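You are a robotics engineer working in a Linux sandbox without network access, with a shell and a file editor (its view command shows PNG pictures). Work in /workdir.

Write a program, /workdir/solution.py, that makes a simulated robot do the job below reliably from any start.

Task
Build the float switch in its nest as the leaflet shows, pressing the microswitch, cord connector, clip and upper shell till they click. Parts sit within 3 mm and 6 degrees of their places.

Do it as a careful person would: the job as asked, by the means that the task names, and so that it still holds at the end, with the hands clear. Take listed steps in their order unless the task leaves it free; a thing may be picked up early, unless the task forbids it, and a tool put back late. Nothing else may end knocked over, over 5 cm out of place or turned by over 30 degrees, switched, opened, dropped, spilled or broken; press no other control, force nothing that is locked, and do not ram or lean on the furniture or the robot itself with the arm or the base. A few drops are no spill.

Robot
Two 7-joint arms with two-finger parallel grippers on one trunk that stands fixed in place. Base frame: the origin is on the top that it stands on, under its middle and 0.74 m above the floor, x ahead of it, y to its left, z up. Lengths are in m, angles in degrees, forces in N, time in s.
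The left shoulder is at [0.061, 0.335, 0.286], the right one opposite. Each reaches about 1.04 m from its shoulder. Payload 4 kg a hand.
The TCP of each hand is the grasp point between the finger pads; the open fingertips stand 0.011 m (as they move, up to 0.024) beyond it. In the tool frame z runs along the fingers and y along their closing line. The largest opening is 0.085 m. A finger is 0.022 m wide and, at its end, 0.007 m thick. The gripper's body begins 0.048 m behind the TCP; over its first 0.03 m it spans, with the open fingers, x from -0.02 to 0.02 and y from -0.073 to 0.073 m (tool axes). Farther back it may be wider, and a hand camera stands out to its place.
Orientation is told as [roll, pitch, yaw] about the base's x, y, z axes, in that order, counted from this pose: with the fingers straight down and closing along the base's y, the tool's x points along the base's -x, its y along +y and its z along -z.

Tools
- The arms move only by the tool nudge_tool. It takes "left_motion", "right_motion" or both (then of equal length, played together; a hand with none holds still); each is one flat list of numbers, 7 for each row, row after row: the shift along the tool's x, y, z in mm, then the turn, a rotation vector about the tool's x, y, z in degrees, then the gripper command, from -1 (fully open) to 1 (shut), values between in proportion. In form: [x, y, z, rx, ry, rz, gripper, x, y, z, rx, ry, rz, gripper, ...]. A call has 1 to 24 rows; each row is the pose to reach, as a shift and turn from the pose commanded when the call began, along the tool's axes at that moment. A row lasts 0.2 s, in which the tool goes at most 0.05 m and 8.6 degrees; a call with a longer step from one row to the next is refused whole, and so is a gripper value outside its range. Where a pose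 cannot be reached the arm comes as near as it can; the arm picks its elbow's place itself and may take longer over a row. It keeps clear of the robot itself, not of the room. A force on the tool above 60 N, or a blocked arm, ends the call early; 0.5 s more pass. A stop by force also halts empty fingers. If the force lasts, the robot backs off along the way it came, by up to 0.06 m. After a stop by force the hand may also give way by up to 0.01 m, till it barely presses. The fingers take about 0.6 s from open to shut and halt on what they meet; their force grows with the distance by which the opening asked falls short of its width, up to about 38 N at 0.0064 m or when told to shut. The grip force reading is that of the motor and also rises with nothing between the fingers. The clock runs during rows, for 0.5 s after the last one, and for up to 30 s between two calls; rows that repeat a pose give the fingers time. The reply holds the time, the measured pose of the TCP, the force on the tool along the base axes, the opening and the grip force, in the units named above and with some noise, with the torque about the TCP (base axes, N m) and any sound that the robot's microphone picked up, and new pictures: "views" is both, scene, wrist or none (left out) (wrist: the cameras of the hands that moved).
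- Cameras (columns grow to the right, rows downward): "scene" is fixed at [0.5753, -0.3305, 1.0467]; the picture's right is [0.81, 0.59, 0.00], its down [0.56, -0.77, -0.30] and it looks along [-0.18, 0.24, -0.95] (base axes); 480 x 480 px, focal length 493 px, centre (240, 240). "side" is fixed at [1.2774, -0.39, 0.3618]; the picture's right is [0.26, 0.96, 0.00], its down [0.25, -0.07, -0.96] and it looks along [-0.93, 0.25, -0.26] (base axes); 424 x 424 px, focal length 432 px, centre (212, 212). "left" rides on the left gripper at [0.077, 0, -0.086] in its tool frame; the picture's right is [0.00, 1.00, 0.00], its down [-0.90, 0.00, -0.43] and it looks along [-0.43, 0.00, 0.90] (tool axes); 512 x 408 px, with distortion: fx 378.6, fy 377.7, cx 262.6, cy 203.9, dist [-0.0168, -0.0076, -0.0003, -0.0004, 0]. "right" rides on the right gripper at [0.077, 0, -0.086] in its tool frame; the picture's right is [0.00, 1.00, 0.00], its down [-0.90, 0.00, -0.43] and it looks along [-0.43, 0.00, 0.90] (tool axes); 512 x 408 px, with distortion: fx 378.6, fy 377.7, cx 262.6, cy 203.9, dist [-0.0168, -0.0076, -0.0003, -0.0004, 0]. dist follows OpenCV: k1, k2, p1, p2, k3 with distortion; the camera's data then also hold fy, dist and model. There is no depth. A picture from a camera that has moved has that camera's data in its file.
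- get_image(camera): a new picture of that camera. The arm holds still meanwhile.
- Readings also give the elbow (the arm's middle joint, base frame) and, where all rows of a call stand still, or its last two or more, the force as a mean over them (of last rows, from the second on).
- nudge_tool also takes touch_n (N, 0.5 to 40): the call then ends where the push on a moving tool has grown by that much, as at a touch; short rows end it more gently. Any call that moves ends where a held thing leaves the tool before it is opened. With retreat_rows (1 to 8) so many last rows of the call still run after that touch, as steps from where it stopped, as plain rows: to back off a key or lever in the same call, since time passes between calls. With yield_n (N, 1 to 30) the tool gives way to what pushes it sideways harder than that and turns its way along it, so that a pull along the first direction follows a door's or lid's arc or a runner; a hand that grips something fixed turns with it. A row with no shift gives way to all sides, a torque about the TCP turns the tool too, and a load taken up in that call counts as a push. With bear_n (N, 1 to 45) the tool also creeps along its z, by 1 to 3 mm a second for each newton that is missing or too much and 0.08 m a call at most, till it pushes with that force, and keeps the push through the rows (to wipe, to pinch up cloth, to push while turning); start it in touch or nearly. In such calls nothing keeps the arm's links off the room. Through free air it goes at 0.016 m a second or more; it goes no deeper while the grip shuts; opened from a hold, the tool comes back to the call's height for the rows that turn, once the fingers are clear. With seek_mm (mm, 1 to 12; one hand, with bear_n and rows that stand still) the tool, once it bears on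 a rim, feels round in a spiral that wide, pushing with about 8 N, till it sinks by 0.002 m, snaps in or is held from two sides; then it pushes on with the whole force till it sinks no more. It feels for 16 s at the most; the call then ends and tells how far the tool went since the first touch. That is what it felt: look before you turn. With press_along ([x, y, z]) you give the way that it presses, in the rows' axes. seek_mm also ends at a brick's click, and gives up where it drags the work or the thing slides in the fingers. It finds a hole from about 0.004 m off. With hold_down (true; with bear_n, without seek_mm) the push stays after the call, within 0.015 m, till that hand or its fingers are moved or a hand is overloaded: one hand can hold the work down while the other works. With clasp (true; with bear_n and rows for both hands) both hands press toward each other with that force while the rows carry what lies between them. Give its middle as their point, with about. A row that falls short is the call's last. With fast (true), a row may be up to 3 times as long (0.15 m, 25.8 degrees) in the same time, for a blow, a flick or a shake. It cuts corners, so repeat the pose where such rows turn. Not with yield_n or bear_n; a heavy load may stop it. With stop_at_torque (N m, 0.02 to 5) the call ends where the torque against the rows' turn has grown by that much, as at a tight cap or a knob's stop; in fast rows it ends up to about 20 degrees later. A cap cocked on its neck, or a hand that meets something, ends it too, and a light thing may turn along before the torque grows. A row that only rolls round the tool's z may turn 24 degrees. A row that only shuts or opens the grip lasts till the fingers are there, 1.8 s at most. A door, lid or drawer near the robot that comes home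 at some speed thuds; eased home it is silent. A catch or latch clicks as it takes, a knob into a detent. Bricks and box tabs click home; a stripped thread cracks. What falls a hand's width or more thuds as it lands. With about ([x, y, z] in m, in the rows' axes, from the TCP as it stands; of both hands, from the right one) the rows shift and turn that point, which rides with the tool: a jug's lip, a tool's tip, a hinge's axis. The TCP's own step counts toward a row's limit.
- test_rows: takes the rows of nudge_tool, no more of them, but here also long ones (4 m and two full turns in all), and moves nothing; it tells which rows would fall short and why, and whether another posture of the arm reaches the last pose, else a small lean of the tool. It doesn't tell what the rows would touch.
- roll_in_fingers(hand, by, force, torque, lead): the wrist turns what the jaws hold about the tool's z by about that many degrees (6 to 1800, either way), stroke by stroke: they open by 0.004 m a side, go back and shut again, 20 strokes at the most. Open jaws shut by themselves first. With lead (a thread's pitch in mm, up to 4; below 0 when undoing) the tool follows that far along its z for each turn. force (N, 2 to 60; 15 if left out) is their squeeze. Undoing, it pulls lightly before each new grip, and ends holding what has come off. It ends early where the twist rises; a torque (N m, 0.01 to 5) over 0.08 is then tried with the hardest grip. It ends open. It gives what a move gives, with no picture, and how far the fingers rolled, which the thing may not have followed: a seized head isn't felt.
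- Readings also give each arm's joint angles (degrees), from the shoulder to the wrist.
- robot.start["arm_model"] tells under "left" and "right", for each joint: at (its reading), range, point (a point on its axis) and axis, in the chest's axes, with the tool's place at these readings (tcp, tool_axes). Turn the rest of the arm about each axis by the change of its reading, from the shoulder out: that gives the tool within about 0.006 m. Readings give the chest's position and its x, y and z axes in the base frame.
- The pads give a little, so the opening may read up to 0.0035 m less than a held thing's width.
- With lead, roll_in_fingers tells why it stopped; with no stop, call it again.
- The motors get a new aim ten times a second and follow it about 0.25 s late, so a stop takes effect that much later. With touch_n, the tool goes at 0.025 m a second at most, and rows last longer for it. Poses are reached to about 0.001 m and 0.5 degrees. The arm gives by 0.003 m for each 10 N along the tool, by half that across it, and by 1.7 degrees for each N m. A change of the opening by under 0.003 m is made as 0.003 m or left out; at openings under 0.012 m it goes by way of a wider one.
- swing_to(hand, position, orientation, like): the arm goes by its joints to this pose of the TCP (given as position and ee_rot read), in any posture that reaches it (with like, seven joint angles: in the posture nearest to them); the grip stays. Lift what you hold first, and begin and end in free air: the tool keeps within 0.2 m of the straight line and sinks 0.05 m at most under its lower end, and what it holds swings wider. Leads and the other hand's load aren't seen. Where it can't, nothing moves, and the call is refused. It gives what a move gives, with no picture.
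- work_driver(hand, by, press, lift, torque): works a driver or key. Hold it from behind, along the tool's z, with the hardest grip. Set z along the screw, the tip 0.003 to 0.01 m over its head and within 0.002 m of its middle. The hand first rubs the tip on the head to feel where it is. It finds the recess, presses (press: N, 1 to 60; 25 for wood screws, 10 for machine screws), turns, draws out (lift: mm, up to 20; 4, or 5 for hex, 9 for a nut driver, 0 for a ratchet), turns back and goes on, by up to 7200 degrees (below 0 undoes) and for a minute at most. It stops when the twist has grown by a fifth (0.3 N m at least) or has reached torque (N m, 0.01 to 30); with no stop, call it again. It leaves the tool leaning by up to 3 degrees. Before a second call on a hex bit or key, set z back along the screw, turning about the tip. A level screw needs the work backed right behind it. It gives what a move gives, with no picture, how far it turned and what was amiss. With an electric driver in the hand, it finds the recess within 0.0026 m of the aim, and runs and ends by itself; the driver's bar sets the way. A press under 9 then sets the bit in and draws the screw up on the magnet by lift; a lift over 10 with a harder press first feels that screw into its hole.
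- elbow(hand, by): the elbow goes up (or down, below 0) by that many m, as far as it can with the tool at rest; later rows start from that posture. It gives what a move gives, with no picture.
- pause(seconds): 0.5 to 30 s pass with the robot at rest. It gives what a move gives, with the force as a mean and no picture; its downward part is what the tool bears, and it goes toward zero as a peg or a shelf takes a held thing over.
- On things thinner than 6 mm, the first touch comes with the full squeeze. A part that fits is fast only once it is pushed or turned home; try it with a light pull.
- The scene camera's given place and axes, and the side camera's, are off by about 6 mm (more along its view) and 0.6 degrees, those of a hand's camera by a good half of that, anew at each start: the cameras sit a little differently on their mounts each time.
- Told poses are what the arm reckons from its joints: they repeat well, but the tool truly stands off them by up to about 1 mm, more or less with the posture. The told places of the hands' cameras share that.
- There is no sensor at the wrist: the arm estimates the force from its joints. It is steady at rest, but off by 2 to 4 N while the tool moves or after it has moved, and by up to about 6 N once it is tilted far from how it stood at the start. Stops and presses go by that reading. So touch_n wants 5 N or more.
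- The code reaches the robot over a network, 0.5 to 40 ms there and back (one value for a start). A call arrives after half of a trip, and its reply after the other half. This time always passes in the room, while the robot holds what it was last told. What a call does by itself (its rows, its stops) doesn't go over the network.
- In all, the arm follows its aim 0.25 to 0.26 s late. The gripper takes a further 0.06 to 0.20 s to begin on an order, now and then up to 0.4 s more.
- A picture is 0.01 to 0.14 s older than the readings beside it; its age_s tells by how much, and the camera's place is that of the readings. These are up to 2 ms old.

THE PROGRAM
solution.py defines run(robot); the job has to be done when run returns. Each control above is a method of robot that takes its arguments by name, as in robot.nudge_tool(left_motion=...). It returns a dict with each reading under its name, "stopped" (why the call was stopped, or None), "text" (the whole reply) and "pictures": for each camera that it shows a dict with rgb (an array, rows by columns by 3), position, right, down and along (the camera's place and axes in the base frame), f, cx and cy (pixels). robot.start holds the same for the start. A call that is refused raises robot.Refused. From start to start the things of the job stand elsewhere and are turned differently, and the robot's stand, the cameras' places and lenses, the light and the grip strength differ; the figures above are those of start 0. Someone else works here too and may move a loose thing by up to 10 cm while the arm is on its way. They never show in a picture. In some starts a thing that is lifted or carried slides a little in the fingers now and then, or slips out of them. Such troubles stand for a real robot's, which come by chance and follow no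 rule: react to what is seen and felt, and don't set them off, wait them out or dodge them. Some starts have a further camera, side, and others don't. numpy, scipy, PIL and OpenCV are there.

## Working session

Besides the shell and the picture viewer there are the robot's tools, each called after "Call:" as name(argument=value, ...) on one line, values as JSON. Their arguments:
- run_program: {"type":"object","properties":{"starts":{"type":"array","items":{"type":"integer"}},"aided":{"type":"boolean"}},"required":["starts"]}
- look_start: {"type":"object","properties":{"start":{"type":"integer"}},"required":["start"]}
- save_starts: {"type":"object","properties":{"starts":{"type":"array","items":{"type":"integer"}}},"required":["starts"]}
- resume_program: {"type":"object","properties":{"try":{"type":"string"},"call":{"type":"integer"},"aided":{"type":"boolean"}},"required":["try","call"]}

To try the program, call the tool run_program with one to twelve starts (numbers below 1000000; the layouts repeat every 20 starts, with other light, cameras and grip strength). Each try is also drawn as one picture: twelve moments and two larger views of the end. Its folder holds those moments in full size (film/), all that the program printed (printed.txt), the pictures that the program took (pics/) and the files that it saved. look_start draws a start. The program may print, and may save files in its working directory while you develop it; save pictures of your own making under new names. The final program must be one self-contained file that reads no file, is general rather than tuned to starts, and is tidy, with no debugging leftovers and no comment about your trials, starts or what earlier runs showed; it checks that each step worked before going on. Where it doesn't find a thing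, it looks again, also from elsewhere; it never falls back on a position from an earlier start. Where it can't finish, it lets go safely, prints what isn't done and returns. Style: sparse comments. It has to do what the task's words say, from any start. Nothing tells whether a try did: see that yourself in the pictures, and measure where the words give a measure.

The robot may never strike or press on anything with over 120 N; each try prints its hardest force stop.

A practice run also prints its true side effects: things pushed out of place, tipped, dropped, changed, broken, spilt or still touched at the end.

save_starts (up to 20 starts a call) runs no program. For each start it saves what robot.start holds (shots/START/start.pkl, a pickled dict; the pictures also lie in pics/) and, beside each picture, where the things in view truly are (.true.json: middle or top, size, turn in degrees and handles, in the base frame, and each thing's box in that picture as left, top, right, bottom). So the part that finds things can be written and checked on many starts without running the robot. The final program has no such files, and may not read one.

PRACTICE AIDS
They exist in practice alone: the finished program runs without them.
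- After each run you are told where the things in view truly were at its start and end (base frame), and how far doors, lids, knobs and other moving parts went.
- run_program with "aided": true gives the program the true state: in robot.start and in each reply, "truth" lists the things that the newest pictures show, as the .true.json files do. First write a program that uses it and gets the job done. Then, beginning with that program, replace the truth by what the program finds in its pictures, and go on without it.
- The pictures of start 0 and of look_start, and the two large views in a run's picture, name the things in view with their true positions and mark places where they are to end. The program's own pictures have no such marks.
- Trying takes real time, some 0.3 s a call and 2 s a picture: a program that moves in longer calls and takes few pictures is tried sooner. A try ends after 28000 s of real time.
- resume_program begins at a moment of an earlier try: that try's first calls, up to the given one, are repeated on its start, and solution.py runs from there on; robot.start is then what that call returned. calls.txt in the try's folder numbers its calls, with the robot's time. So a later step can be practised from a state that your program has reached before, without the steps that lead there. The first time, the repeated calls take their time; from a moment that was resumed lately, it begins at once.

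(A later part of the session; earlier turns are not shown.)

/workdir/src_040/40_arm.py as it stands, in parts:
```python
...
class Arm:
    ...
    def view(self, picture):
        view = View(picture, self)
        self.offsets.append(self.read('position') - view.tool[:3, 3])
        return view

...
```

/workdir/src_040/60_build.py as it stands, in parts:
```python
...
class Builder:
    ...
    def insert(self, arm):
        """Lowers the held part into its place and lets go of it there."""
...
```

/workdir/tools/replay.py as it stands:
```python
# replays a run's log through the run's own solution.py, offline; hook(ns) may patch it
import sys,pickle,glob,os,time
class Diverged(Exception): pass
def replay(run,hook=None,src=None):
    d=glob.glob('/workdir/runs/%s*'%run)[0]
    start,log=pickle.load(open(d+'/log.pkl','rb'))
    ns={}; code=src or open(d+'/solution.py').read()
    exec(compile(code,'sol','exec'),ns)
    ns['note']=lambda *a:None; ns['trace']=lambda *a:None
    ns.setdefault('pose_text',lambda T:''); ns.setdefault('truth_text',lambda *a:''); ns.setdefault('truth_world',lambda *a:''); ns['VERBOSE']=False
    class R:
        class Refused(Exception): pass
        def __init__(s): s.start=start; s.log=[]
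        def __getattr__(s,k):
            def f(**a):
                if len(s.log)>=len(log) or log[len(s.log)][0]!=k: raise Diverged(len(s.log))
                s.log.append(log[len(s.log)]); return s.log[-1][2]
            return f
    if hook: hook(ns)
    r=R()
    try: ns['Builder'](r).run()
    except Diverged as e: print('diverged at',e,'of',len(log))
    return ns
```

```bash
cd /workdir; cat > tools/t_orth.py <<'EOF'
import sys
sys.path.insert(0,'tools')
from replay import *
import numpy as np
def hook(ns):
    C=ns['Cell']; orig=C.update; n=[0]
    def e(T): return np.abs(T[:3,:3].T@T[:3,:3]-np.eye(3)).max()
    def up(self,view):
        orig(self,view); n[0]+=1
        l=view.arm.load
        print(n[0],'t',round(self.last['time']),'nest %.1e'%e(self.nest),[('%.1e'%e(p.pose)) for p in self.built],'load %.1e'%e(l.pose) if l else '','aim %.1e'%e(view.arm.aim))
    C.update=up
replay(sys.argv[1],hook)
EOF
time python3 -u tools/t_orth.py 040_start105 2>&1 | cut -c1-170 | head -70
```

```text
1 t 47 nest 4.4e-16 [] load 4.0e-15 aim 3.3e-16
2 t 50 nest 8.9e-16 [] load 4.0e-15 aim 4.4e-15
3 t 58 nest 1.8e-15 ['3.8e-15']  aim 4.9e-15
4 t 82 nest 3.6e-15 ['1.1e-14'] load 2.1e-15 aim 8.9e-16
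5 t 84 nest 7.1e-15 ['2.9e-14'] load 2.1e-15 aim 2.1e-15
6 t 89 nest 1.4e-14 ['7.3e-14'] load 2.1e-15 aim 2.1e-15
7 t 91 nest 2.8e-14 ['1.7e-13'] load 2.1e-15 aim 2.1e-15
8 t 96 nest 5.7e-14 ['4.1e-13'] load 2.1e-15 aim 2.1e-15
9 t 97 nest 1.1e-13 ['9.2e-13'] load 2.1e-15 aim 2.3e-15
10 t 102 nest 2.3e-13 ['2.1e-12'] load 2.1e-15 aim 2.1e-15
11 t 104 nest 4.5e-13 ['4.6e-12'] load 2.1e-15 aim 2.1e-15
12 t 109 nest 9.1e-13 ['1.0e-11'] load 2.1e-15 aim 2.3e-15
13 t 110 nest 1.8e-12 ['2.2e-11'] load 2.1e-15 aim 2.1e-15
14 t 115 nest 3.6e-12 ['4.8e-11'] load 2.1e-15 aim 2.1e-15
15 t 117 nest 7.3e-12 ['1.0e-10'] load 2.1e-15 aim 2.1e-15
16 t 122 nest 1.5e-11 ['2.2e-10'] load 2.1e-15 aim 2.1e-15
17 t 123 nest 2.9e-11 ['4.7e-10'] load 2.1e-15 aim 2.1e-15
18 t 128 nest 5.8e-11 ['1.0e-09'] load 2.1e-15 aim 2.1e-15
19 t 130 nest 1.2e-10 ['2.1e-09'] load 2.1e-15 aim 2.3e-15
20 t 137 nest 2.3e-10 ['4.5e-09', '2.3e-09']  aim 2.1e-15
21 t 192 nest 4.7e-10 ['9.4e-09', '7.3e-09'] load 2.2e-15 aim 2.2e-16
22 t 195 nest 9.3e-10 ['9.8e-09', '7.7e-09'] load 2.2e-15 aim 2.2e-15
23 t 204 nest 1.9e-09 ['2.2e-08', '1.9e-08', '1.2e-08']  aim 2.4e-15
24 t 286 nest 3.7e-09 ['4.7e-08', '4.5e-08', '3.7e-08'] load 2.0e-15 aim 8.9e-16
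25 t 288 nest 7.5e-09 ['1.0e-07', '9.9e-08', '9.1e-08'] load 2.0e-15 aim 2.0e-15
26 t 297 nest 1.5e-08 ['2.2e-07', '2.1e-07', '2.1e-07', '2.3e-07']  aim 1.9e-15
27 t 324 nest 3.0e-08 ['4.6e-07', '4.6e-07', '4.5e-07', '9.6e-07'] load 1.1e-14 aim 8.9e-16
28 t 326 nest 6.0e-08 ['9.9e-07', '9.9e-07', '9.8e-07', '3.0e-06'] load 1.1e-14 aim 1.1e-14
29 t 332 nest 1.2e-07 ['2.1e-06', '2.1e-06', '2.1e-06', '8.1e-06'] load 1.1e-14 aim 1.1e-14
30 t 334 nest 2.4e-07 ['4.4e-06', '4.4e-06', '4.4e-06', '2.1e-05'] load 1.1e-14 aim 1.1e-14
31 t 339 nest 4.8e-07 ['9.3e-06', '9.3e-06', '9.3e-06', '5.2e-05'] load 1.1e-14 aim 1.1e-14
32 t 341 nest 9.5e-07 ['2.0e-05', '2.0e-05', '2.0e-05', '1.2e-04'] load 1.1e-14 aim 1.1e-14
33 t 347 nest 1.9e-06 ['4.1e-05', '4.1e-05', '4.1e-05', '2.9e-04'] load 1.1e-14 aim 1.2e-14
34 t 348 nest 3.8e-06 ['8.6e-05', '8.6e-05', '8.6e-05', '6.7e-04'] load 1.1e-14 aim 1.1e-14
35 t 358 nest 7.6e-06 ['1.8e-04', '1.8e-04', '1.8e-04', '1.5e-03', '8.6e-04']  aim 1.1e-14
36 t 413 nest 1.5e-05 ['3.7e-04', '3.7e-04', '3.7e-04', '3.4e-03', '2.8e-03'] load 1.1e-15 aim 6.7e-16
37 t 416 nest 3.1e-05 ['7.8e-04', '7.8e-04', '7.8e-04', '7.7e-03', '7.0e-03'] load 1.1e-15 aim 1.3e-15
38 t 423 nest 6.1e-05 ['1.6e-03', '1.6e-03', '1.6e-03', '1.7e-02', '1.6e-02', '9.4e-03']  aim 1.1e-15
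39 t 440 nest 1.2e-04 ['3.4e-03', '3.4e-03', '3.4e-03', '3.7e-02', '3.6e-02', '3.0e-02'] load 3.6e-15 aim 1.2e-16
40 t 443 nest 2.4e-04 ['7.0e-03', '7.0e-03', '7.0e-03', '4.0e-02', '4.0e-02', '3.3e-02'] load 3.6e-15 aim 3.8e-15
41 t 451 nest 4.9e-04 ['1.4e-02', '1.4e-02', '1.4e-02', '4.8e-02', '4.7e-02', '4.0e-02', '7.4e-03']  aim 3.6e-15
42 t 554 nest 9.8e-04 ['2.9e-02', '2.9e-02', '2.9e-02', '6.2e-02', '6.2e-02', '5.5e-02', '2.3e-02'] load 1.3e-15 aim 3.3e-16
43 t 557 nest 2.0e-03 ['3.0e-02', '3.0e-02', '3.0e-02', '6.3e-02', '6.2e-02', '5.6e-02', '2.4e-02'] load 1.3e-15 aim 1.3e-15
44 t 567 nest 3.9e-03 ['3.2e-02', '3.2e-02', '3.2e-02', '6.5e-02', '6.4e-02', '5.8e-02', '2.5e-02'] load 5.7e-15 aim 1.3e-15
45 t 569 nest 7.8e-03 ['3.6e-02', '3.6e-02', '3.6e-02', '6.9e-02', '6.8e-02', '6.1e-02', '2.9e-02'] load 5.7e-15 aim 1.3e-17
46 t 579 nest 1.6e-02 ['4.4e-02', '4.4e-02', '4.4e-02', '7.6e-02', '7.5e-02', '6.9e-02', '3.7e-02'] load 1.0e-14 aim 5.8e-15
47 t 581 nest 3.1e-02 ['1.1e-01', '1.1e-01', '1.1e-01', '1.4e-01', '1.4e-01', '1.4e-01', '1.1e-01'] load 1.0e-14 aim 1.0e-14
48 t 588 nest 6.1e-02 ['1.4e-01', '1.4e-01', '1.4e-01', '1.7e-01', '1.7e-01', '1.6e-01', '1.3e-01'] load 1.0e-14 aim 1.0e-14
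49 t 590 nest 1.2e-01 ['1.9e-01', '1.9e-01', '1.9e-01', '2.2e-01', '2.2e-01', '2.1e-01', '1.9e-01'] load 1.0e-14 aim 1.0e-14
50 t 599 nest 2.2e-01 ['2.9e-01', '2.9e-01', '2.9e-01', '3.1e-01', '3.1e-01', '3.1e-01', '2.8e-01'] load 1.5e-14 aim 1.0e-14
51 t 601 nest 3.9e-01 ['4.5e-01', '4.5e-01', '4.5e-01', '4.6e-01', '4.6e-01', '4.6e-01', '4.4e-01'] load 1.5e-14 aim 1.5e-14
52 t 608 nest 7.5e-01 ['9.2e-01', '9.2e-01', '9.2e-01', '9.9e-01', '9.9e-01', '9.9e-01', '9.6e-01'] load 1.5e-14 aim 1.5e-14
53 t 610 nest 2.6e+00 ['3.1e+00', '3.1e+00', '3.1e+00', '3.3e+00', '3.3e+00', '3.3e+00', '3.2e+00'] load 1.5e-14 aim 1.5e-14
Trouble: the left hand met something on its way
54 t 643 nest 1.8e+01 ['2.1e+01', '2.1e+01', '2.1e+01', '2.2e+01', '2.2e+01', '2.2e+01', '2.1e+01'] load 3.3e-14 aim 4.4e-16
Trouble: the left hand met something on its way
55 t 677 nest 6.0e+02 ['7.0e+02', '7.0e+02', '7.0e+02', '7.4e+02', '7.4e+02', '7.3e+02', '7.2e+02'] load 5.3e-14 aim 2.2e-16
Trouble: the left hand met something on its way
Trouble: Non-positive determinant (left-handed or null coordinate frame) in rotation matrix 0: [[ 8.5076e+11  6.8120e+11 -1.4669e+07]
 [ 7.4461e+11  5.9620e+11 -1.2838e+07]
 [-1.4732e+07 -1.1796e+07  2.5401e+02]].
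Trouble: no room for the upper shell
Trouble: no room for the upper shell
Trouble: no room for the upper shell
Trouble: no room for the upper shell
Trouble: no room for the upper shell
Trouble: no room for the upper shell
Trouble: no room for the upper shell
Trouble: no room for the upper shell
Trouble: no room for the upper shell
real	1m25.244s
user	2m30.042s
sys	0m0.508s
```

```bash
cd /workdir; for d in runs/03[6-9]_* runs/040_*; do echo -n "$(basename $d):$(grep -c '^nest moved' $d/notes.txt) "; done; echo; n=$(grep -n "===== upper shell" runs/040_start105/notes.txt | head -1 | cut -d: -f1); head -n $n runs/040_start105/notes.txt | grep -v "^track\|^push\|^mount\|^spot\|guesses\|astray took" | cut -c1-170
```

```text
036_start33:28 036_start40:28 036_start45:30 036_start46:28 036_start48:29 036_start49:29 036_start50:28 036_start51:28 036_start52:28 036_start53:28 036_start54:29 036_start55:30 037_start57:25 037_start58:26 037_start59:24 037_start60:24 037_start61:25 037_start62:42 037_start63:24 037_start64:24 037_start65:24 037_start66:24 037_start67:41 037_start68:24 038_start62:24 038_start67:25 038_start69:24 038_start70:38 038_start71:26 038_start72:24 038_start73:25 038_start74:24 038_start75:24 038_start77:30 038_start78:26 038_start79:28 039_start80:24 039_start81:24 039_start82:26 039_start83:24 039_start84:25 039_start85:9 039_start86:29 039_start87:24 039_start88:24 039_start89:23 039_start90:24 039_start91:25 040_start100:24 040_start101:26 040_start102:24 040_start105:55 040_start85:25 040_start92:24 040_start93:24 040_start94:27 040_start95:27 040_start97:26 040_start98:36 040_start99:24 
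nest (278.0 -284.0 0.0 | 0.0 0.0 -44.0) 0.848
leaflet (462.0 -92.0 0.0 | 0.0 0.0 -54.0) 0.777
nest (283.7 -283.6 -0.3 | 0.0 -0.0 -45.0) 0.777 [0.78, 0.34]
===== lower shell 19.6 16
recognise lower shell 0.71 (5.8 -185.6 -0.3 | 0.0 -0.0 11.7) colour 0.388
grasp (0, 0) True left width 0.052 lie None
gripped (6.2 -188.1 -0.2 | -0.1 0.0 12.4) 0.682 width 0.052 in hand (0.6 0.2 -0.2 | -0.3 0.2 0.8)
in hand (0.4 0.0 -0.3 | -0.0 0.2 -0.0) kept 0.671 free 0.678 px 1.049 0.052
in hand (0.3 0.0 -0.3 | 0.0 -0.2 -0.0) kept 0.677 free 0.688 px 0.234 0.052
nest moved (-0.1 0.5 0.1 | 0.0 0.0 0.0) 0.72
hover error (-0.4 -0.3 53.7 | -0.1 -0.1 -0.0)
in hand (0.1 -0.0 -0.1 | -0.0 -0.0 -0.0) kept 0.652 free 0.657 px 0.096 0.052
nest moved (-0.0 -0.2 -0.1 | 0.0 -0.0 -0.0) 0.75
hover error (-0.6 0.8 8.9 | -0.1 -0.0 0.0)
in hand (-0.2 -0.0 0.1 | 0.0 0.2 0.0) kept 0.696 free 0.704 px 0.173 0.052
down (0.4 -0.5 0.1 | -0.1 -0.0 0.0) [-0.7  2.1  4.1] proud 0.172
nest moved (0.2 -0.2 -0.1 | 0.0 -0.0 -0.0) 0.78 / lower shell (0.1 0.3 0.0 | -0.0 0.0 -0.0) 0.73
built lower shell (-0.4 0.2 0.7 | -0.4 0.6 -0.0) 0.757 
===== microswitch 57.6 42
recognise microswitch 0.776 (265.5 -90.7 -0.1 | 0.0 0.0 -126.7) colour 1.288
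grasp (0, 0) True left width 0.028 lie None
gripped (266.8 -94.3 -0.3 | -0.0 -0.1 -126.4) 0.672 width 0.028 in hand (-1.8 0.0 0.0 | 0.2 -0.1 0.0)
in hand (-0.4 -0.1 -0.3 | -0.0 0.7 0.0) kept 0.783 free 0.783 px 0.345 0.028
in hand (-0.3 -0.0 -0.3 | -0.0 -0.7 -0.0) kept 0.627 free 0.661 px 0.788 0.028
nest moved (3.4 0.2 0.4 | 0.0 -0.0 0.1) 0.78 / lower shell (0.4 0.3 0.0 | -0.0 0.0 -0.1) 0.73
hover error (-1.2 0.7 41.9 | 0.0 0.0 -0.1)
in hand (-0.4 0.0 -0.2 | -0.0 1.0 -0.1) kept 0.685 free 0.715 px 0.408 0.028
nest moved (-0.2 0.1 -0.2 | -0.0 -0.0 -0.1) 0.73 / lower shell (0.4 0.3 0.0 | -0.0 0.0 -0.1) 0.66
hover error (2.5 0.6 9.8 | 0.0 -0.0 -0.1)
   [nudge_tool t=88.0] stopped in row 10 (left hand): the force on the tool changed by as much as was asked; the commanded pose now lies on the row's line, as far along a
in hand (-0.1 0.0 0.1 | -0.0 0.6 -0.1) kept 0.701 free 0.71 px 0.314 0.028
down (0.7 -0.4 6.9 | -0.0 0.0 -0.1) [-0.2  0.   2.3] proud 6.915
in hand (-0.1 -0.0 0.2 | -0.0 0.6 -0.1) kept 0.641 free 0.67 px 0.405 0.028
nest moved (0.0 -0.1 -0.0 | 0.0 -0.0 0.1) 0.74 / lower shell (0.6 0.3 0.0 | -0.0 0.0 -0.1) 0.68
hover error (1.9 0.7 15.3 | 0.0 0.0 -0.1)
in hand (-0.3 0.0 -0.2 | -0.0 1.0 -0.1) kept 0.689 free 0.718 px 0.375 0.028
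nest moved (0.1 -0.1 0.1 | 0.0 -0.0 -0.0) 0.73 / lower shell (0.6 0.3 0.0 | 0.0 0.0 -0.1) 0.66
hover error (2.3 0.8 9.7 | 0.0 0.0 -0.1)
   [nudge_tool t=94.4] stopped in row 9 (left hand): the force on the tool changed by as much as was asked; the commanded pose now lies on the row's line, as far along as
in hand (-0.2 0.0 0.1 | -0.0 1.0 -0.1) kept 0.675 free 0.711 px 0.34 0.028
down (0.7 -0.2 7.0 | -0.0 0.0 -0.1) [0.2 2.6 0.2] proud 7.017
in hand (-0.1 -0.0 0.2 | -0.0 0.4 -0.2) kept 0.653 free 0.677 px 0.451 0.028
nest moved (-0.1 0.1 -0.1 | 0.0 -0.0 -0.0) 0.75 / lower shell (0.6 0.3 0.0 | -0.0 0.0 -0.1) 0.68
hover error (1.4 0.6 15.2 | 0.0 -0.0 -0.1)
in hand (-0.3 0.0 -0.1 | -0.0 1.0 0.0) kept 0.691 free 0.723 px 0.372 0.028
nest moved (0.1 -0.1 -0.0 | -0.0 0.0 0.0) 0.72 / lower shell (0.5 0.3 0.0 | 0.0 0.0 -0.1) 0.66
hover error (2.6 0.5 9.4 | 0.0 0.0 -0.1)
   [nudge_tool t=101.1] stopped in row 11 (left hand): the force on the tool changed by as much as was asked; the commanded pose now lies on the row's line, as far along 
in hand (1.8 0.0 2.3 | -0.0 -1.6 -0.1) kept 0.665 free 0.705 px 0.97 0.028
down (1.3 -0.1 6.7 | -0.0 0.0 -0.0) [0.  2.  0.8] proud 6.744
in hand (-0.4 -0.0 -0.3 | -0.0 1.0 -0.2) kept 0.627 free 0.667 px 0.451 0.028
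nest moved (0.0 0.1 -0.0 | 0.0 -0.0 -0.0) 0.73 / lower shell (0.6 0.2 0.0 | 0.0 0.0 -0.0) 0.69
hover error (3.7 0.8 15.0 | 0.0 0.0 -0.1)
in hand (-0.5 0.0 -0.5 | -0.0 1.0 -0.1) kept 0.683 free 0.712 px 0.435 0.028
nest moved (0.0 -0.3 -0.0 | 0.0 -0.0 0.0) 0.73 / lower shell (0.7 0.2 0.0 | -0.0 0.0 -0.1) 0.67
hover error (2.8 0.4 10.4 | 0.0 -0.0 -0.1)
   [nudge_tool t=107.8] stopped in row 11 (left hand): the force on the tool changed by as much as was asked; the commanded pose now lies on the row's line, as far along 
in hand (-0.3 0.0 -0.1 | -0.0 0.9 -0.0) kept 0.678 free 0.709 px 0.348 0.028
down (1.4 -0.1 7.1 | -0.0 0.0 -0.0) [0.5 2.  0.2] proud 7.105
in hand (-0.3 -0.0 -0.0 | -0.0 1.0 -0.1) kept 0.654 free 0.687 px 0.453 0.028
nest moved (-0.0 -0.0 0.0 | 0.0 -0.0 -0.1) 0.75 / lower shell (0.7 0.2 0.0 | -0.0 0.0 -0.1) 0.68
hover error (1.8 -0.3 14.6 | 0.0 0.0 -0.0)
in hand (-0.2 0.0 -0.1 | -0.0 0.7 -0.1) kept 0.683 free 0.709 px 0.351 0.028
nest moved (0.1 0.3 -0.1 | 0.0 -0.0 -0.0) 0.72 / lower shell (0.6 0.1 0.0 | -0.0 0.0 -0.0) 0.67
hover error (2.8 0.3 9.9 | 0.0 0.0 -0.1)
   [nudge_tool t=114.0] stopped in row 9 (left hand): the force on the tool changed by as much as was asked; the commanded pose now lies on the row's line, as far along a
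in hand (-0.4 0.0 -0.3 | -0.0 1.1 -0.1) kept 0.672 free 0.706 px 0.404 0.028
down (1.3 -0.2 6.9 | -0.0 0.0 -0.0) [-0.6  1.1  1.5] proud 6.904
in hand (-0.4 -0.0 -0.2 | -0.0 0.9 -0.2) kept 0.65 free 0.681 px 0.457 0.028
nest moved (-0.2 -0.1 0.2 | 0.0 -0.0 0.1) 0.74 / lower shell (0.6 0.1 0.0 | -0.0 0.0 -0.1) 0.70
hover error (2.1 2.2 15.0 | 0.0 0.0 -0.1)
in hand (-0.4 0.0 -0.3 | -0.0 0.9 -0.1) kept 0.673 free 0.703 px 0.421 0.028
nest moved (0.1 0.1 0.0 | 0.0 -0.0 -0.0) 0.71 / lower shell (0.5 0.1 0.0 | 0.0 0.0 -0.1) 0.65
hover error (2.9 0.8 9.7 | 0.0 0.0 -0.0)
   [nudge_tool t=120.7] stopped in row 11 (left hand): the force on the tool changed by as much as was asked; the commanded pose now lies on the row's line, as far along 
in hand (0.3 0.0 0.5 | -0.0 0.2 -0.1) kept 0.671 free 0.713 px 0.235 0.028
down (1.7 0.2 6.6 | -0.0 0.0 0.0) [0.4 1.9 1. ] proud 6.653
in hand (-0.4 0.0 -0.2 | -0.0 0.9 -0.1) kept 0.638 free 0.672 px 0.488 0.028
nest moved (-0.2 0.1 0.1 | 0.0 -0.0 0.0) 0.74 / lower shell (0.7 0.1 0.0 | -0.0 0.0 -0.2) 0.68
hover error (1.1 0.1 15.0 | 0.0 0.1 -0.0)
in hand (-0.4 0.0 -0.3 | -0.0 1.0 -0.1) kept 0.668 free 0.702 px 0.422 0.028
nest moved (0.1 -0.1 -0.1 | 0.0 0.0 0.0) 0.71 / lower shell (0.6 0.1 0.0 | 0.0 0.0 -0.1) 0.67
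hover error (2.5 0.7 9.8 | 0.0 0.0 -0.1)
   [nudge_tool t=127.3] stopped in row 11 (left hand): the force on the tool changed by as much as was asked; the commanded pose now lies on the row's line, as far along 
in hand (0.0 -0.0 0.3 | -0.0 0.7 -0.1) kept 0.654 free 0.709 px 0.296 0.028
down (1.9 0.0 6.8 | -0.0 0.0 -0.0) [-1.1  2.2  0.3] proud 6.817
in hand (-0.3 -0.0 -0.2 | -0.0 0.8 -0.1) kept 0.662 free 0.698 px 0.396 0.028
nest moved (0.0 -0.2 -0.1 | 0.0 -0.0 0.0) 0.73 / lower shell (0.6 0.1 0.0 | 0.0 0.0 -0.1) 0.69
hover error (5.3 0.7 14.5 | 0.0 0.0 -0.1)
in hand (-0.3 0.0 -0.2 | -0.0 0.8 -0.1) kept 0.679 free 0.716 px 0.386 0.028
nest moved (0.0 0.4 -0.0 | 0.0 -0.0 -0.0) 0.74 / lower shell (0.7 0.1 0.0 | -0.0 0.0 -0.1) 0.67
hover error (2.3 0.7 10.0 | 0.0 -0.0 -0.1)
in hand (-0.2 -0.0 0.1 | -0.0 0.9 -0.2) kept 0.697 free 0.714 px 0.411 0.028
down (0.4 -0.1 1.3 | -0.1 0.1 -0.1) [-4.3  2.9  3.3] proud 1.338
nest moved (-0.0 -0.1 -0.1 | 0.0 -0.0 -0.0) 0.79 / lower shell (0.6 0.2 0.0 | -0.0 0.0 -0.2) 0.69
built microswitch (0.5 0.2 1.2 | -0.1 -0.7 0.0) 0.702 
press touch (1.4 -0.3 -0.9 | 0.0 0.1 -0.0) [-0.3  1.3  6.8]
   [nudge_tool t=151.9] heard: snap
===== cord connector 156.9 127
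recognise cord connector 0.395 (500.4 -313.4 -0.0 | 0.0 -0.0 19.0) colour 0.145
recognise cord connector 0.294 (418.7 -344.5 -0.0 | 0.0 -0.0 -175.3) colour 15.058
recognise cord connector 0.411 (500.2 -313.5 -0.0 | 0.0 -0.0 18.9) colour 0.136
grasp (0, 0) True right width 0.016 lie None
gripped (501.9 -312.2 -0.1 | 0.0 -0.0 18.7) 0.61 width 0.016 in hand (0.2 0.0 0.6 | -0.1 -0.1 -0.2)
in hand (-0.8 -0.0 -0.7 | 0.0 0.3 0.0) kept 0.687 free 0.727 px 0.54 0.016
in hand (-0.1 -0.0 -0.2 | 0.0 -0.2 0.2) kept 0.613 free 0.633 px 0.231 0.016
nest moved (0.6 -0.2 0.1 | 0.0 -0.0 -0.2) 0.58 / lower shell (0.5 0.4 0.0 | 0.0 -0.0 -0.4) 0.45
hover error (-0.7 0.5 47.0 | -0.2 0.2 0.3)
in hand (-0.4 -0.1 1.8 | -0.0 8.0 0.1) kept 0.583 free 0.601 px 3.205 0.016
nest moved (0.1 -0.3 -0.0 | 0.0 -0.0 0.0) 0.62 / lower shell (0.5 0.4 -0.0 | 0.0 0.0 -0.4) 0.00
hover error (-1.2 -0.1 17.5 | 0.0 -0.1 -0.1)
in hand (0.6 -0.0 0.8 | 0.0 0.6 0.0) kept 0.584 free 0.632 px 0.514 0.016
down (-0.3 -0.1 1.5 | 0.0 -0.0 -0.0) [-0.4 -1.   6.8] proud 1.483
nest moved (0.0 0.1 0.0 | 0.0 0.0 0.0) 0.68 / lower shell (0.6 0.2 -0.0 | 0.0 -0.0 -0.4) 0.48
built cord connector (-0.7 -0.1 0.5 | -0.1 -0.4 0.0) 0.534 
   [nudge_tool t=209.6] stopped in row 10 (right hand): the force on the tool changed by as much as was asked; the commanded pose now lies on the row's line, as far along
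press touch (-0.4 0.2 -0.7 | 0.0 0.0 0.0) [0.5 0.  2.1]
   [nudge_tool t=211.2] heard: snap
===== ball cage 215.2 165
recognise ball cage 0.649 (407.7 -357.4 0.1 | 0.0 -0.0 54.0) colour 0.789
grasp (0, 0) False right width 0.027 lie 0.0
gripped (406.2 -357.2 -0.1 | -0.1 0.2 54.0) 0.561 width 0.027 in hand (0.0 -0.0 -0.4 | 0.1 0.2 -0.2)
set down at (422.0 -252.0 0.0 | 0.0 0.0 -45.2)
===== ball cage 252.8 180
astray ball cage score 14.676 share 0.543 [ 422.3 -251.4    6.9] yaw -45.14 lean 0.017 
grasp (0, 0) True left width 0.027 lie None
gripped (423.4 -251.5 -0.3 | -0.0 0.2 -44.7) 0.665 width 0.027 in hand (-0.9 0.0 0.1 | -0.0 0.1 -0.1)
in hand (-0.3 -0.0 -0.3 | 0.0 0.3 -0.0) kept 0.657 free 0.665 px 0.244 0.027
in hand (0.1 0.0 0.2 | 0.0 -0.1 -0.0) kept 0.674 free 0.68 px 0.126 0.027
nest moved (-1.0 0.4 0.1 | 0.0 -0.0 0.1) 0.86 / lower shell (0.2 0.1 0.0 | -0.0 -0.0 -0.5) 0.72
hover error (1.8 0.3 42.4 | 0.0 0.2 -0.1)
in hand (0.1 0.0 0.1 | 0.0 -0.1 -0.0) kept 0.618 free 0.622 px 0.142 0.027
nest moved (0.2 -0.1 -0.2 | 0.0 -0.0 0.0) 0.88 / lower shell (0.0 0.1 0.0 | 0.0 0.0 -0.5) 0.70
hover error (0.9 0.6 20.2 | 0.0 0.2 -0.0)
in hand (0.2 0.0 0.3 | 0.0 -0.0 -0.0) kept 0.725 free 0.729 px 0.17 0.027
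down (-0.2 0.1 0.1 | -0.0 0.2 -0.0) [-0.4  1.9  3. ] proud 0.15
nest moved (0.2 0.2 0.0 | 0.0 -0.0 -0.0) 0.84 / lower shell (0.4 0.1 0.0 | -0.0 0.0 -0.4) 0.71 / ball cage (-0.0 0.1 0.0 | 0.0 0.0 0.0) 0.75
built ball cage (0.2 0.2 0.6 | 0.1 0.3 -0.0) 0.775 
===== striker 297.4 206
recognise striker 0.732 (129.5 -215.1 -0.1 | 0.0 -0.0 89.2) colour 1.137
grasp (0, 0) True left width 0.018 lie None
gripped (127.3 -212.2 -0.1 | 0.1 -0.1 89.0) 0.6 width 0.018 in hand (-2.4 0.1 -0.2 | 0.0 0.0 -0.5)
in hand (-1.5 -0.2 -2.2 | -0.1 1.7 -0.0) kept 0.548 free 0.653 px 1.384 0.018
in hand (-1.4 -0.2 -2.0 | -0.1 1.7 0.1) kept 0.525 free 0.727 px 1.407 0.018
SLID (-1.4 -0.2 -2.0 | -0.1 1.7 0.1) kept 0.525 free 0.727 px 1.407 
nest moved (-0.1 -0.1 0.2 | 0.0 -0.0 0.0) 0.85 / lower shell (0.5 0.1 0.0 | -0.0 -0.0 -0.3) 0.70 / ball cage (-0.0 0.2 0.0 | 0.0 0.0 -0.1) 0.68
hover error (-0.3 0.8 33.7 | 0.2 1.8 0.5)
in hand (0.3 -0.0 0.4 | 0.0 -0.0 -0.0) kept 0.728 free 0.733 px 0.174 0.018
nest moved (-0.1 0.1 -0.1 | 0.0 -0.0 -0.0) 0.84 / lower shell (0.5 0.1 -0.0 | -0.0 -0.0 -0.4) 0.66 / ball cage (-0.1 0.1 0.0 | 0.0 0.0 0.0) 0.64
hover error (-0.2 -0.2 18.6 | 0.1 -0.0 0.0)
   [nudge_tool t=330.9] stopped in row 13 (left hand): the force on the tool changed by as much as was asked; the commanded pose now lies on the row's line, as far along 
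in hand (1.2 0.1 0.2 | 0.0 -4.4 -0.0) kept 0.674 free 0.697 px 1.908 0.018
down (-0.7 0.1 11.9 | 0.0 -0.0 0.1) [0.3 0.9 0.8] proud 11.951
in hand (-0.5 -0.1 -0.9 | -0.0 -0.6 0.0) kept 0.718 free 0.721 px 0.332 0.018
nest moved (-0.0 -0.1 -0.1 | 0.0 -0.0 -0.0) 0.87 / lower shell (0.5 0.1 -0.0 | -0.0 -0.0 -0.5) 0.70 / ball cage (0.3 0.0 0.0 | 0.0 0.0 -0.0) 0.66
hover error (-0.6 0.6 23.9 | 0.1 -0.0 0.1)
in hand (0.1 0.0 -0.1 | 0.0 -0.3 -0.0) kept 0.724 free 0.737 px 0.146 0.018
nest moved (0.0 -0.1 0.3 | 0.0 -0.0 0.0) 0.86 / lower shell (0.5 0.2 -0.0 | -0.0 -0.0 -0.5) 0.71 / ball cage (0.4 -0.0 0.0 | 0.0 0.0 0.0) 0.64
hover error (-0.7 0.7 18.4 | 0.1 0.0 0.1)
   [nudge_tool t=338.2] stopped in row 13 (left hand): the force on the tool changed by as much as was asked; the commanded pose now lies on the row's line, as far along 
in hand (1.1 0.0 -0.3 | 0.0 -5.6 -0.0) kept 0.682 free 0.727 px 2.707 0.018
down (-1.1 0.1 11.7 | 0.0 -0.0 0.2) [-0.3  2.9  0.9] proud 11.752
in hand (-0.6 -0.1 -1.1 | -0.0 -0.8 0.1) kept 0.722 free 0.728 px 0.245 0.018
nest moved (-0.1 0.3 -0.3 | 0.0 -0.0 0.0) 0.85 / lower shell (0.5 0.1 -0.0 | -0.0 -0.0 -0.5) 0.71 / ball cage (0.4 -0.0 0.0 | 0.0 0.0 -0.1) 0.65
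hover error (-1.4 0.7 23.1 | 0.1 0.0 0.2)
in hand (-0.5 -0.0 -0.8 | -0.0 -0.3 0.1) kept 0.733 free 0.734 px 0.198 0.018
nest moved (0.4 0.0 -0.1 | 0.0 -0.0 -0.0) 0.86 / lower shell (0.5 0.2 -0.0 | -0.0 -0.0 -0.6) 0.70 / ball cage (0.4 -0.1 0.0 | 0.0 0.0 0.1) 0.63
hover error (-1.1 0.5 18.4 | 0.1 -0.0 0.1)
   [nudge_tool t=345.5] stopped in row 13 (left hand): the force on the tool changed by as much as was asked; the commanded pose now lies on the row's line, as far along 
in hand (0.7 0.1 1.3 | 0.0 0.7 -0.1) kept 0.708 free 0.734 px 0.388 0.018
down (-1.1 0.1 12.2 | 0.0 -0.0 0.1) [ 0.3 -0.3  0. ] proud 12.167
in hand (-0.5 -0.0 -0.8 | -0.0 -0.4 0.1) kept 0.713 free 0.719 px 0.251 0.018
nest moved (-0.1 -0.0 0.1 | 0.0 -0.0 0.0) 0.87 / lower shell (0.6 0.1 0.0 | -0.0 -0.0 -0.5) 0.71 / ball cage (0.3 -0.2 0.0 | 0.0 0.0 0.1) 0.64
hover error (0.9 0.2 23.4 | 0.1 -0.0 0.0)
in hand (-0.2 -0.0 -0.5 | -0.0 -0.8 0.0) kept 0.729 free 0.735 px 0.36 0.018
nest moved (-0.1 -0.1 0.1 | 0.0 -0.0 -0.0) 0.88 / lower shell (0.6 0.2 -0.0 | 0.0 -0.0 -0.6) 0.68 / ball cage (0.4 -0.3 0.0 | 0.0 0.0 0.1) 0.64
hover error (-1.1 0.1 18.4 | 0.1 0.0 0.1)
in hand (0.9 0.2 1.4 | 0.1 0.2 -0.1) kept 0.66 free 0.685 px 0.662 0.018
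down (-1.0 0.2 -1.3 | 0.1 -0.0 0.1) [-0.9  1.6  1.2] proud -1.256
nest moved (-0.1 -0.2 -0.1 | 0.0 -0.0 0.0) 0.90 / lower shell (0.6 -0.0 0.0 | -0.0 0.0 -0.2) 0.72 / ball cage (0.3 -0.0 0.0 | 0.0 0.0 -0.1) 0.75
built striker (0.3 0.6 0.4 | 0.4 0.4 -0.6) 0.761 
===== steel ball 357.6 251
recognise steel ball 0.406 (229.5 -369.6 -0.1 | -0.0 -0.0 -175.0) colour 0.12
grasp (-8, 0) False left width 0.019 lie 0.0
gripped (230.0 -367.1 -0.2 | 0.0 0.0 0.0) 0.403 width 0.019 in hand (-1.1 0.0 -0.2 | -0.2 -0.1 -0.0)
set down at (182.0 -204.0 -0.0 | 0.0 0.0 -45.0)
===== steel ball 387.0 266
astray steel ball score 3.564 share 0.363 [ 183.  -205.1    9.4] yaw -4.368 lean 0.001 
grasp (0, 0) True left width 0.019 lie None
gripped (183.4 -203.8 -0.2 | -0.0 -0.0 160.0) 0.443 width 0.019 in hand (1.4 0.1 0.2 | 0.2 -0.0 -0.2)
in hand (0.8 0.0 -1.0 | -0.0 -0.0 -0.0) kept 0.404 free 0.46 px 0.485 0.019
in hand (-0.2 0.0 -0.5 | 0.0 0.0 -0.0) kept 0.384 free 0.399 px 0.399 0.019
nest moved (-0.1 0.1 -0.1 | 0.0 -0.0 -0.0) 0.86 / lower shell (0.6 0.0 0.0 | -0.0 0.0 -0.3) 0.73 / ball cage (0.3 -0.1 0.0 | 0.0 0.0 -0.1) 0.78
hover error (0.7 0.0 48.4 | -0.1 0.2 -0.1)
in hand (-0.0 0.1 -0.1 | -0.0 0.0 -0.0) kept 0.466 free 0.478 px 0.248 0.019
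nest moved (0.3 0.0 0.1 | 0.0 -0.0 0.0) 0.85 / lower shell (0.6 -0.0 0.0 | -0.0 -0.0 -0.3) 0.77 / ball cage (0.3 -0.1 0.0 | 0.0 -0.0 -0.2) 0.74
hover error (0.4 -0.1 22.5 | -0.0 0.1 -0.2)
in hand (0.4 0.0 0.7 | -0.0 -0.0 -0.0) kept 0.403 free 0.426 px 0.276 0.019
down (0.1 -0.2 7.1 | -0.1 0.1 -0.2) [-0.9  0.4  0.4] proud 7.103
nest moved (-0.1 0.1 0.0 | 0.0 -0.0 -0.0) 0.86 / lower shell (0.6 0.0 0.0 | -0.0 0.0 -0.3) 0.73 / ball cage (0.3 -0.0 0.0 | 0.0 0.0 -0.3) 0.79
built steel ball (0.4 -0.1 -0.3 | -0.6 -0.8 0.1) 0.657 
===== clip 423.2 291
recognise clip 0.724 (366.8 -155.0 0.0 | -0.0 -0.0 -72.1) colour 0.037
grasp (0, 0) True left width 0.033 lie None
gripped (365.8 -155.5 -0.5 | 0.1 -0.2 -72.3) 0.725 width 0.033 in hand (-0.4 -0.0 -0.2 | -0.1 -0.3 -0.1)
in hand (-0.2 0.0 -0.3 | 0.0 -0.0 -0.0) kept 0.703 free 0.715 px 0.182 0.033
in hand (0.1 -0.0 0.2 | -0.0 -0.5 0.0) kept 0.686 free 0.691 px 0.617 0.033
nest moved (0.1 0.1 -0.2 | 0.0 -0.0 -0.0) 0.86 / lower shell (0.6 -0.0 0.0 | -0.0 -0.0 -0.3) 0.70 / ball cage (0.0 -0.3 -0.0 | 0.0 -0.0 0.0) 0.71
hover error (1.0 -0.1 40.7 | 0.2 0.1 -0.9)
in hand (-0.2 -0.0 -0.2 | -0.0 0.2 -0.0) kept 0.696 free 0.697 px 0.131 0.033
nest moved (0.0 0.0 -0.0 | 0.0 -0.0 -0.0) 0.85 / lower shell (0.5 -0.1 0.0 | 0.0 -0.0 -0.3) 0.68 / ball cage (-0.1 -0.8 -0.0 | 0.0 -0.0 0.5) 0.35
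hover error (0.5 0.4 13.2 | 0.1 0.1 -0.1)
in hand (-0.1 -0.0 -0.3 | -0.0 -0.0 -0.0) kept 0.695 free 0.704 px 0.366 0.033
down (0.1 -0.3 1.0 | -0.0 0.0 -0.0) [-0.4  1.1  2.4] proud 1.018
nest moved (-0.0 -0.2 -0.1 | 0.0 -0.0 0.0) 0.89 / lower shell (0.5 0.0 0.0 | 0.0 0.0 -0.5) 0.71 / ball cage (0.2 -0.7 -0.0 | 0.0 0.0 0.6) 0.27
built clip (0.8 0.1 1.3 | 0.1 -0.6 -0.4) 0.718 
press touch (-0.5 -0.1 -0.0 | -0.1 0.2 -0.0) [0.1 0.5 4.2]
   [nudge_tool t=461.1] heard: snap
===== upper shell 465.5 322
```

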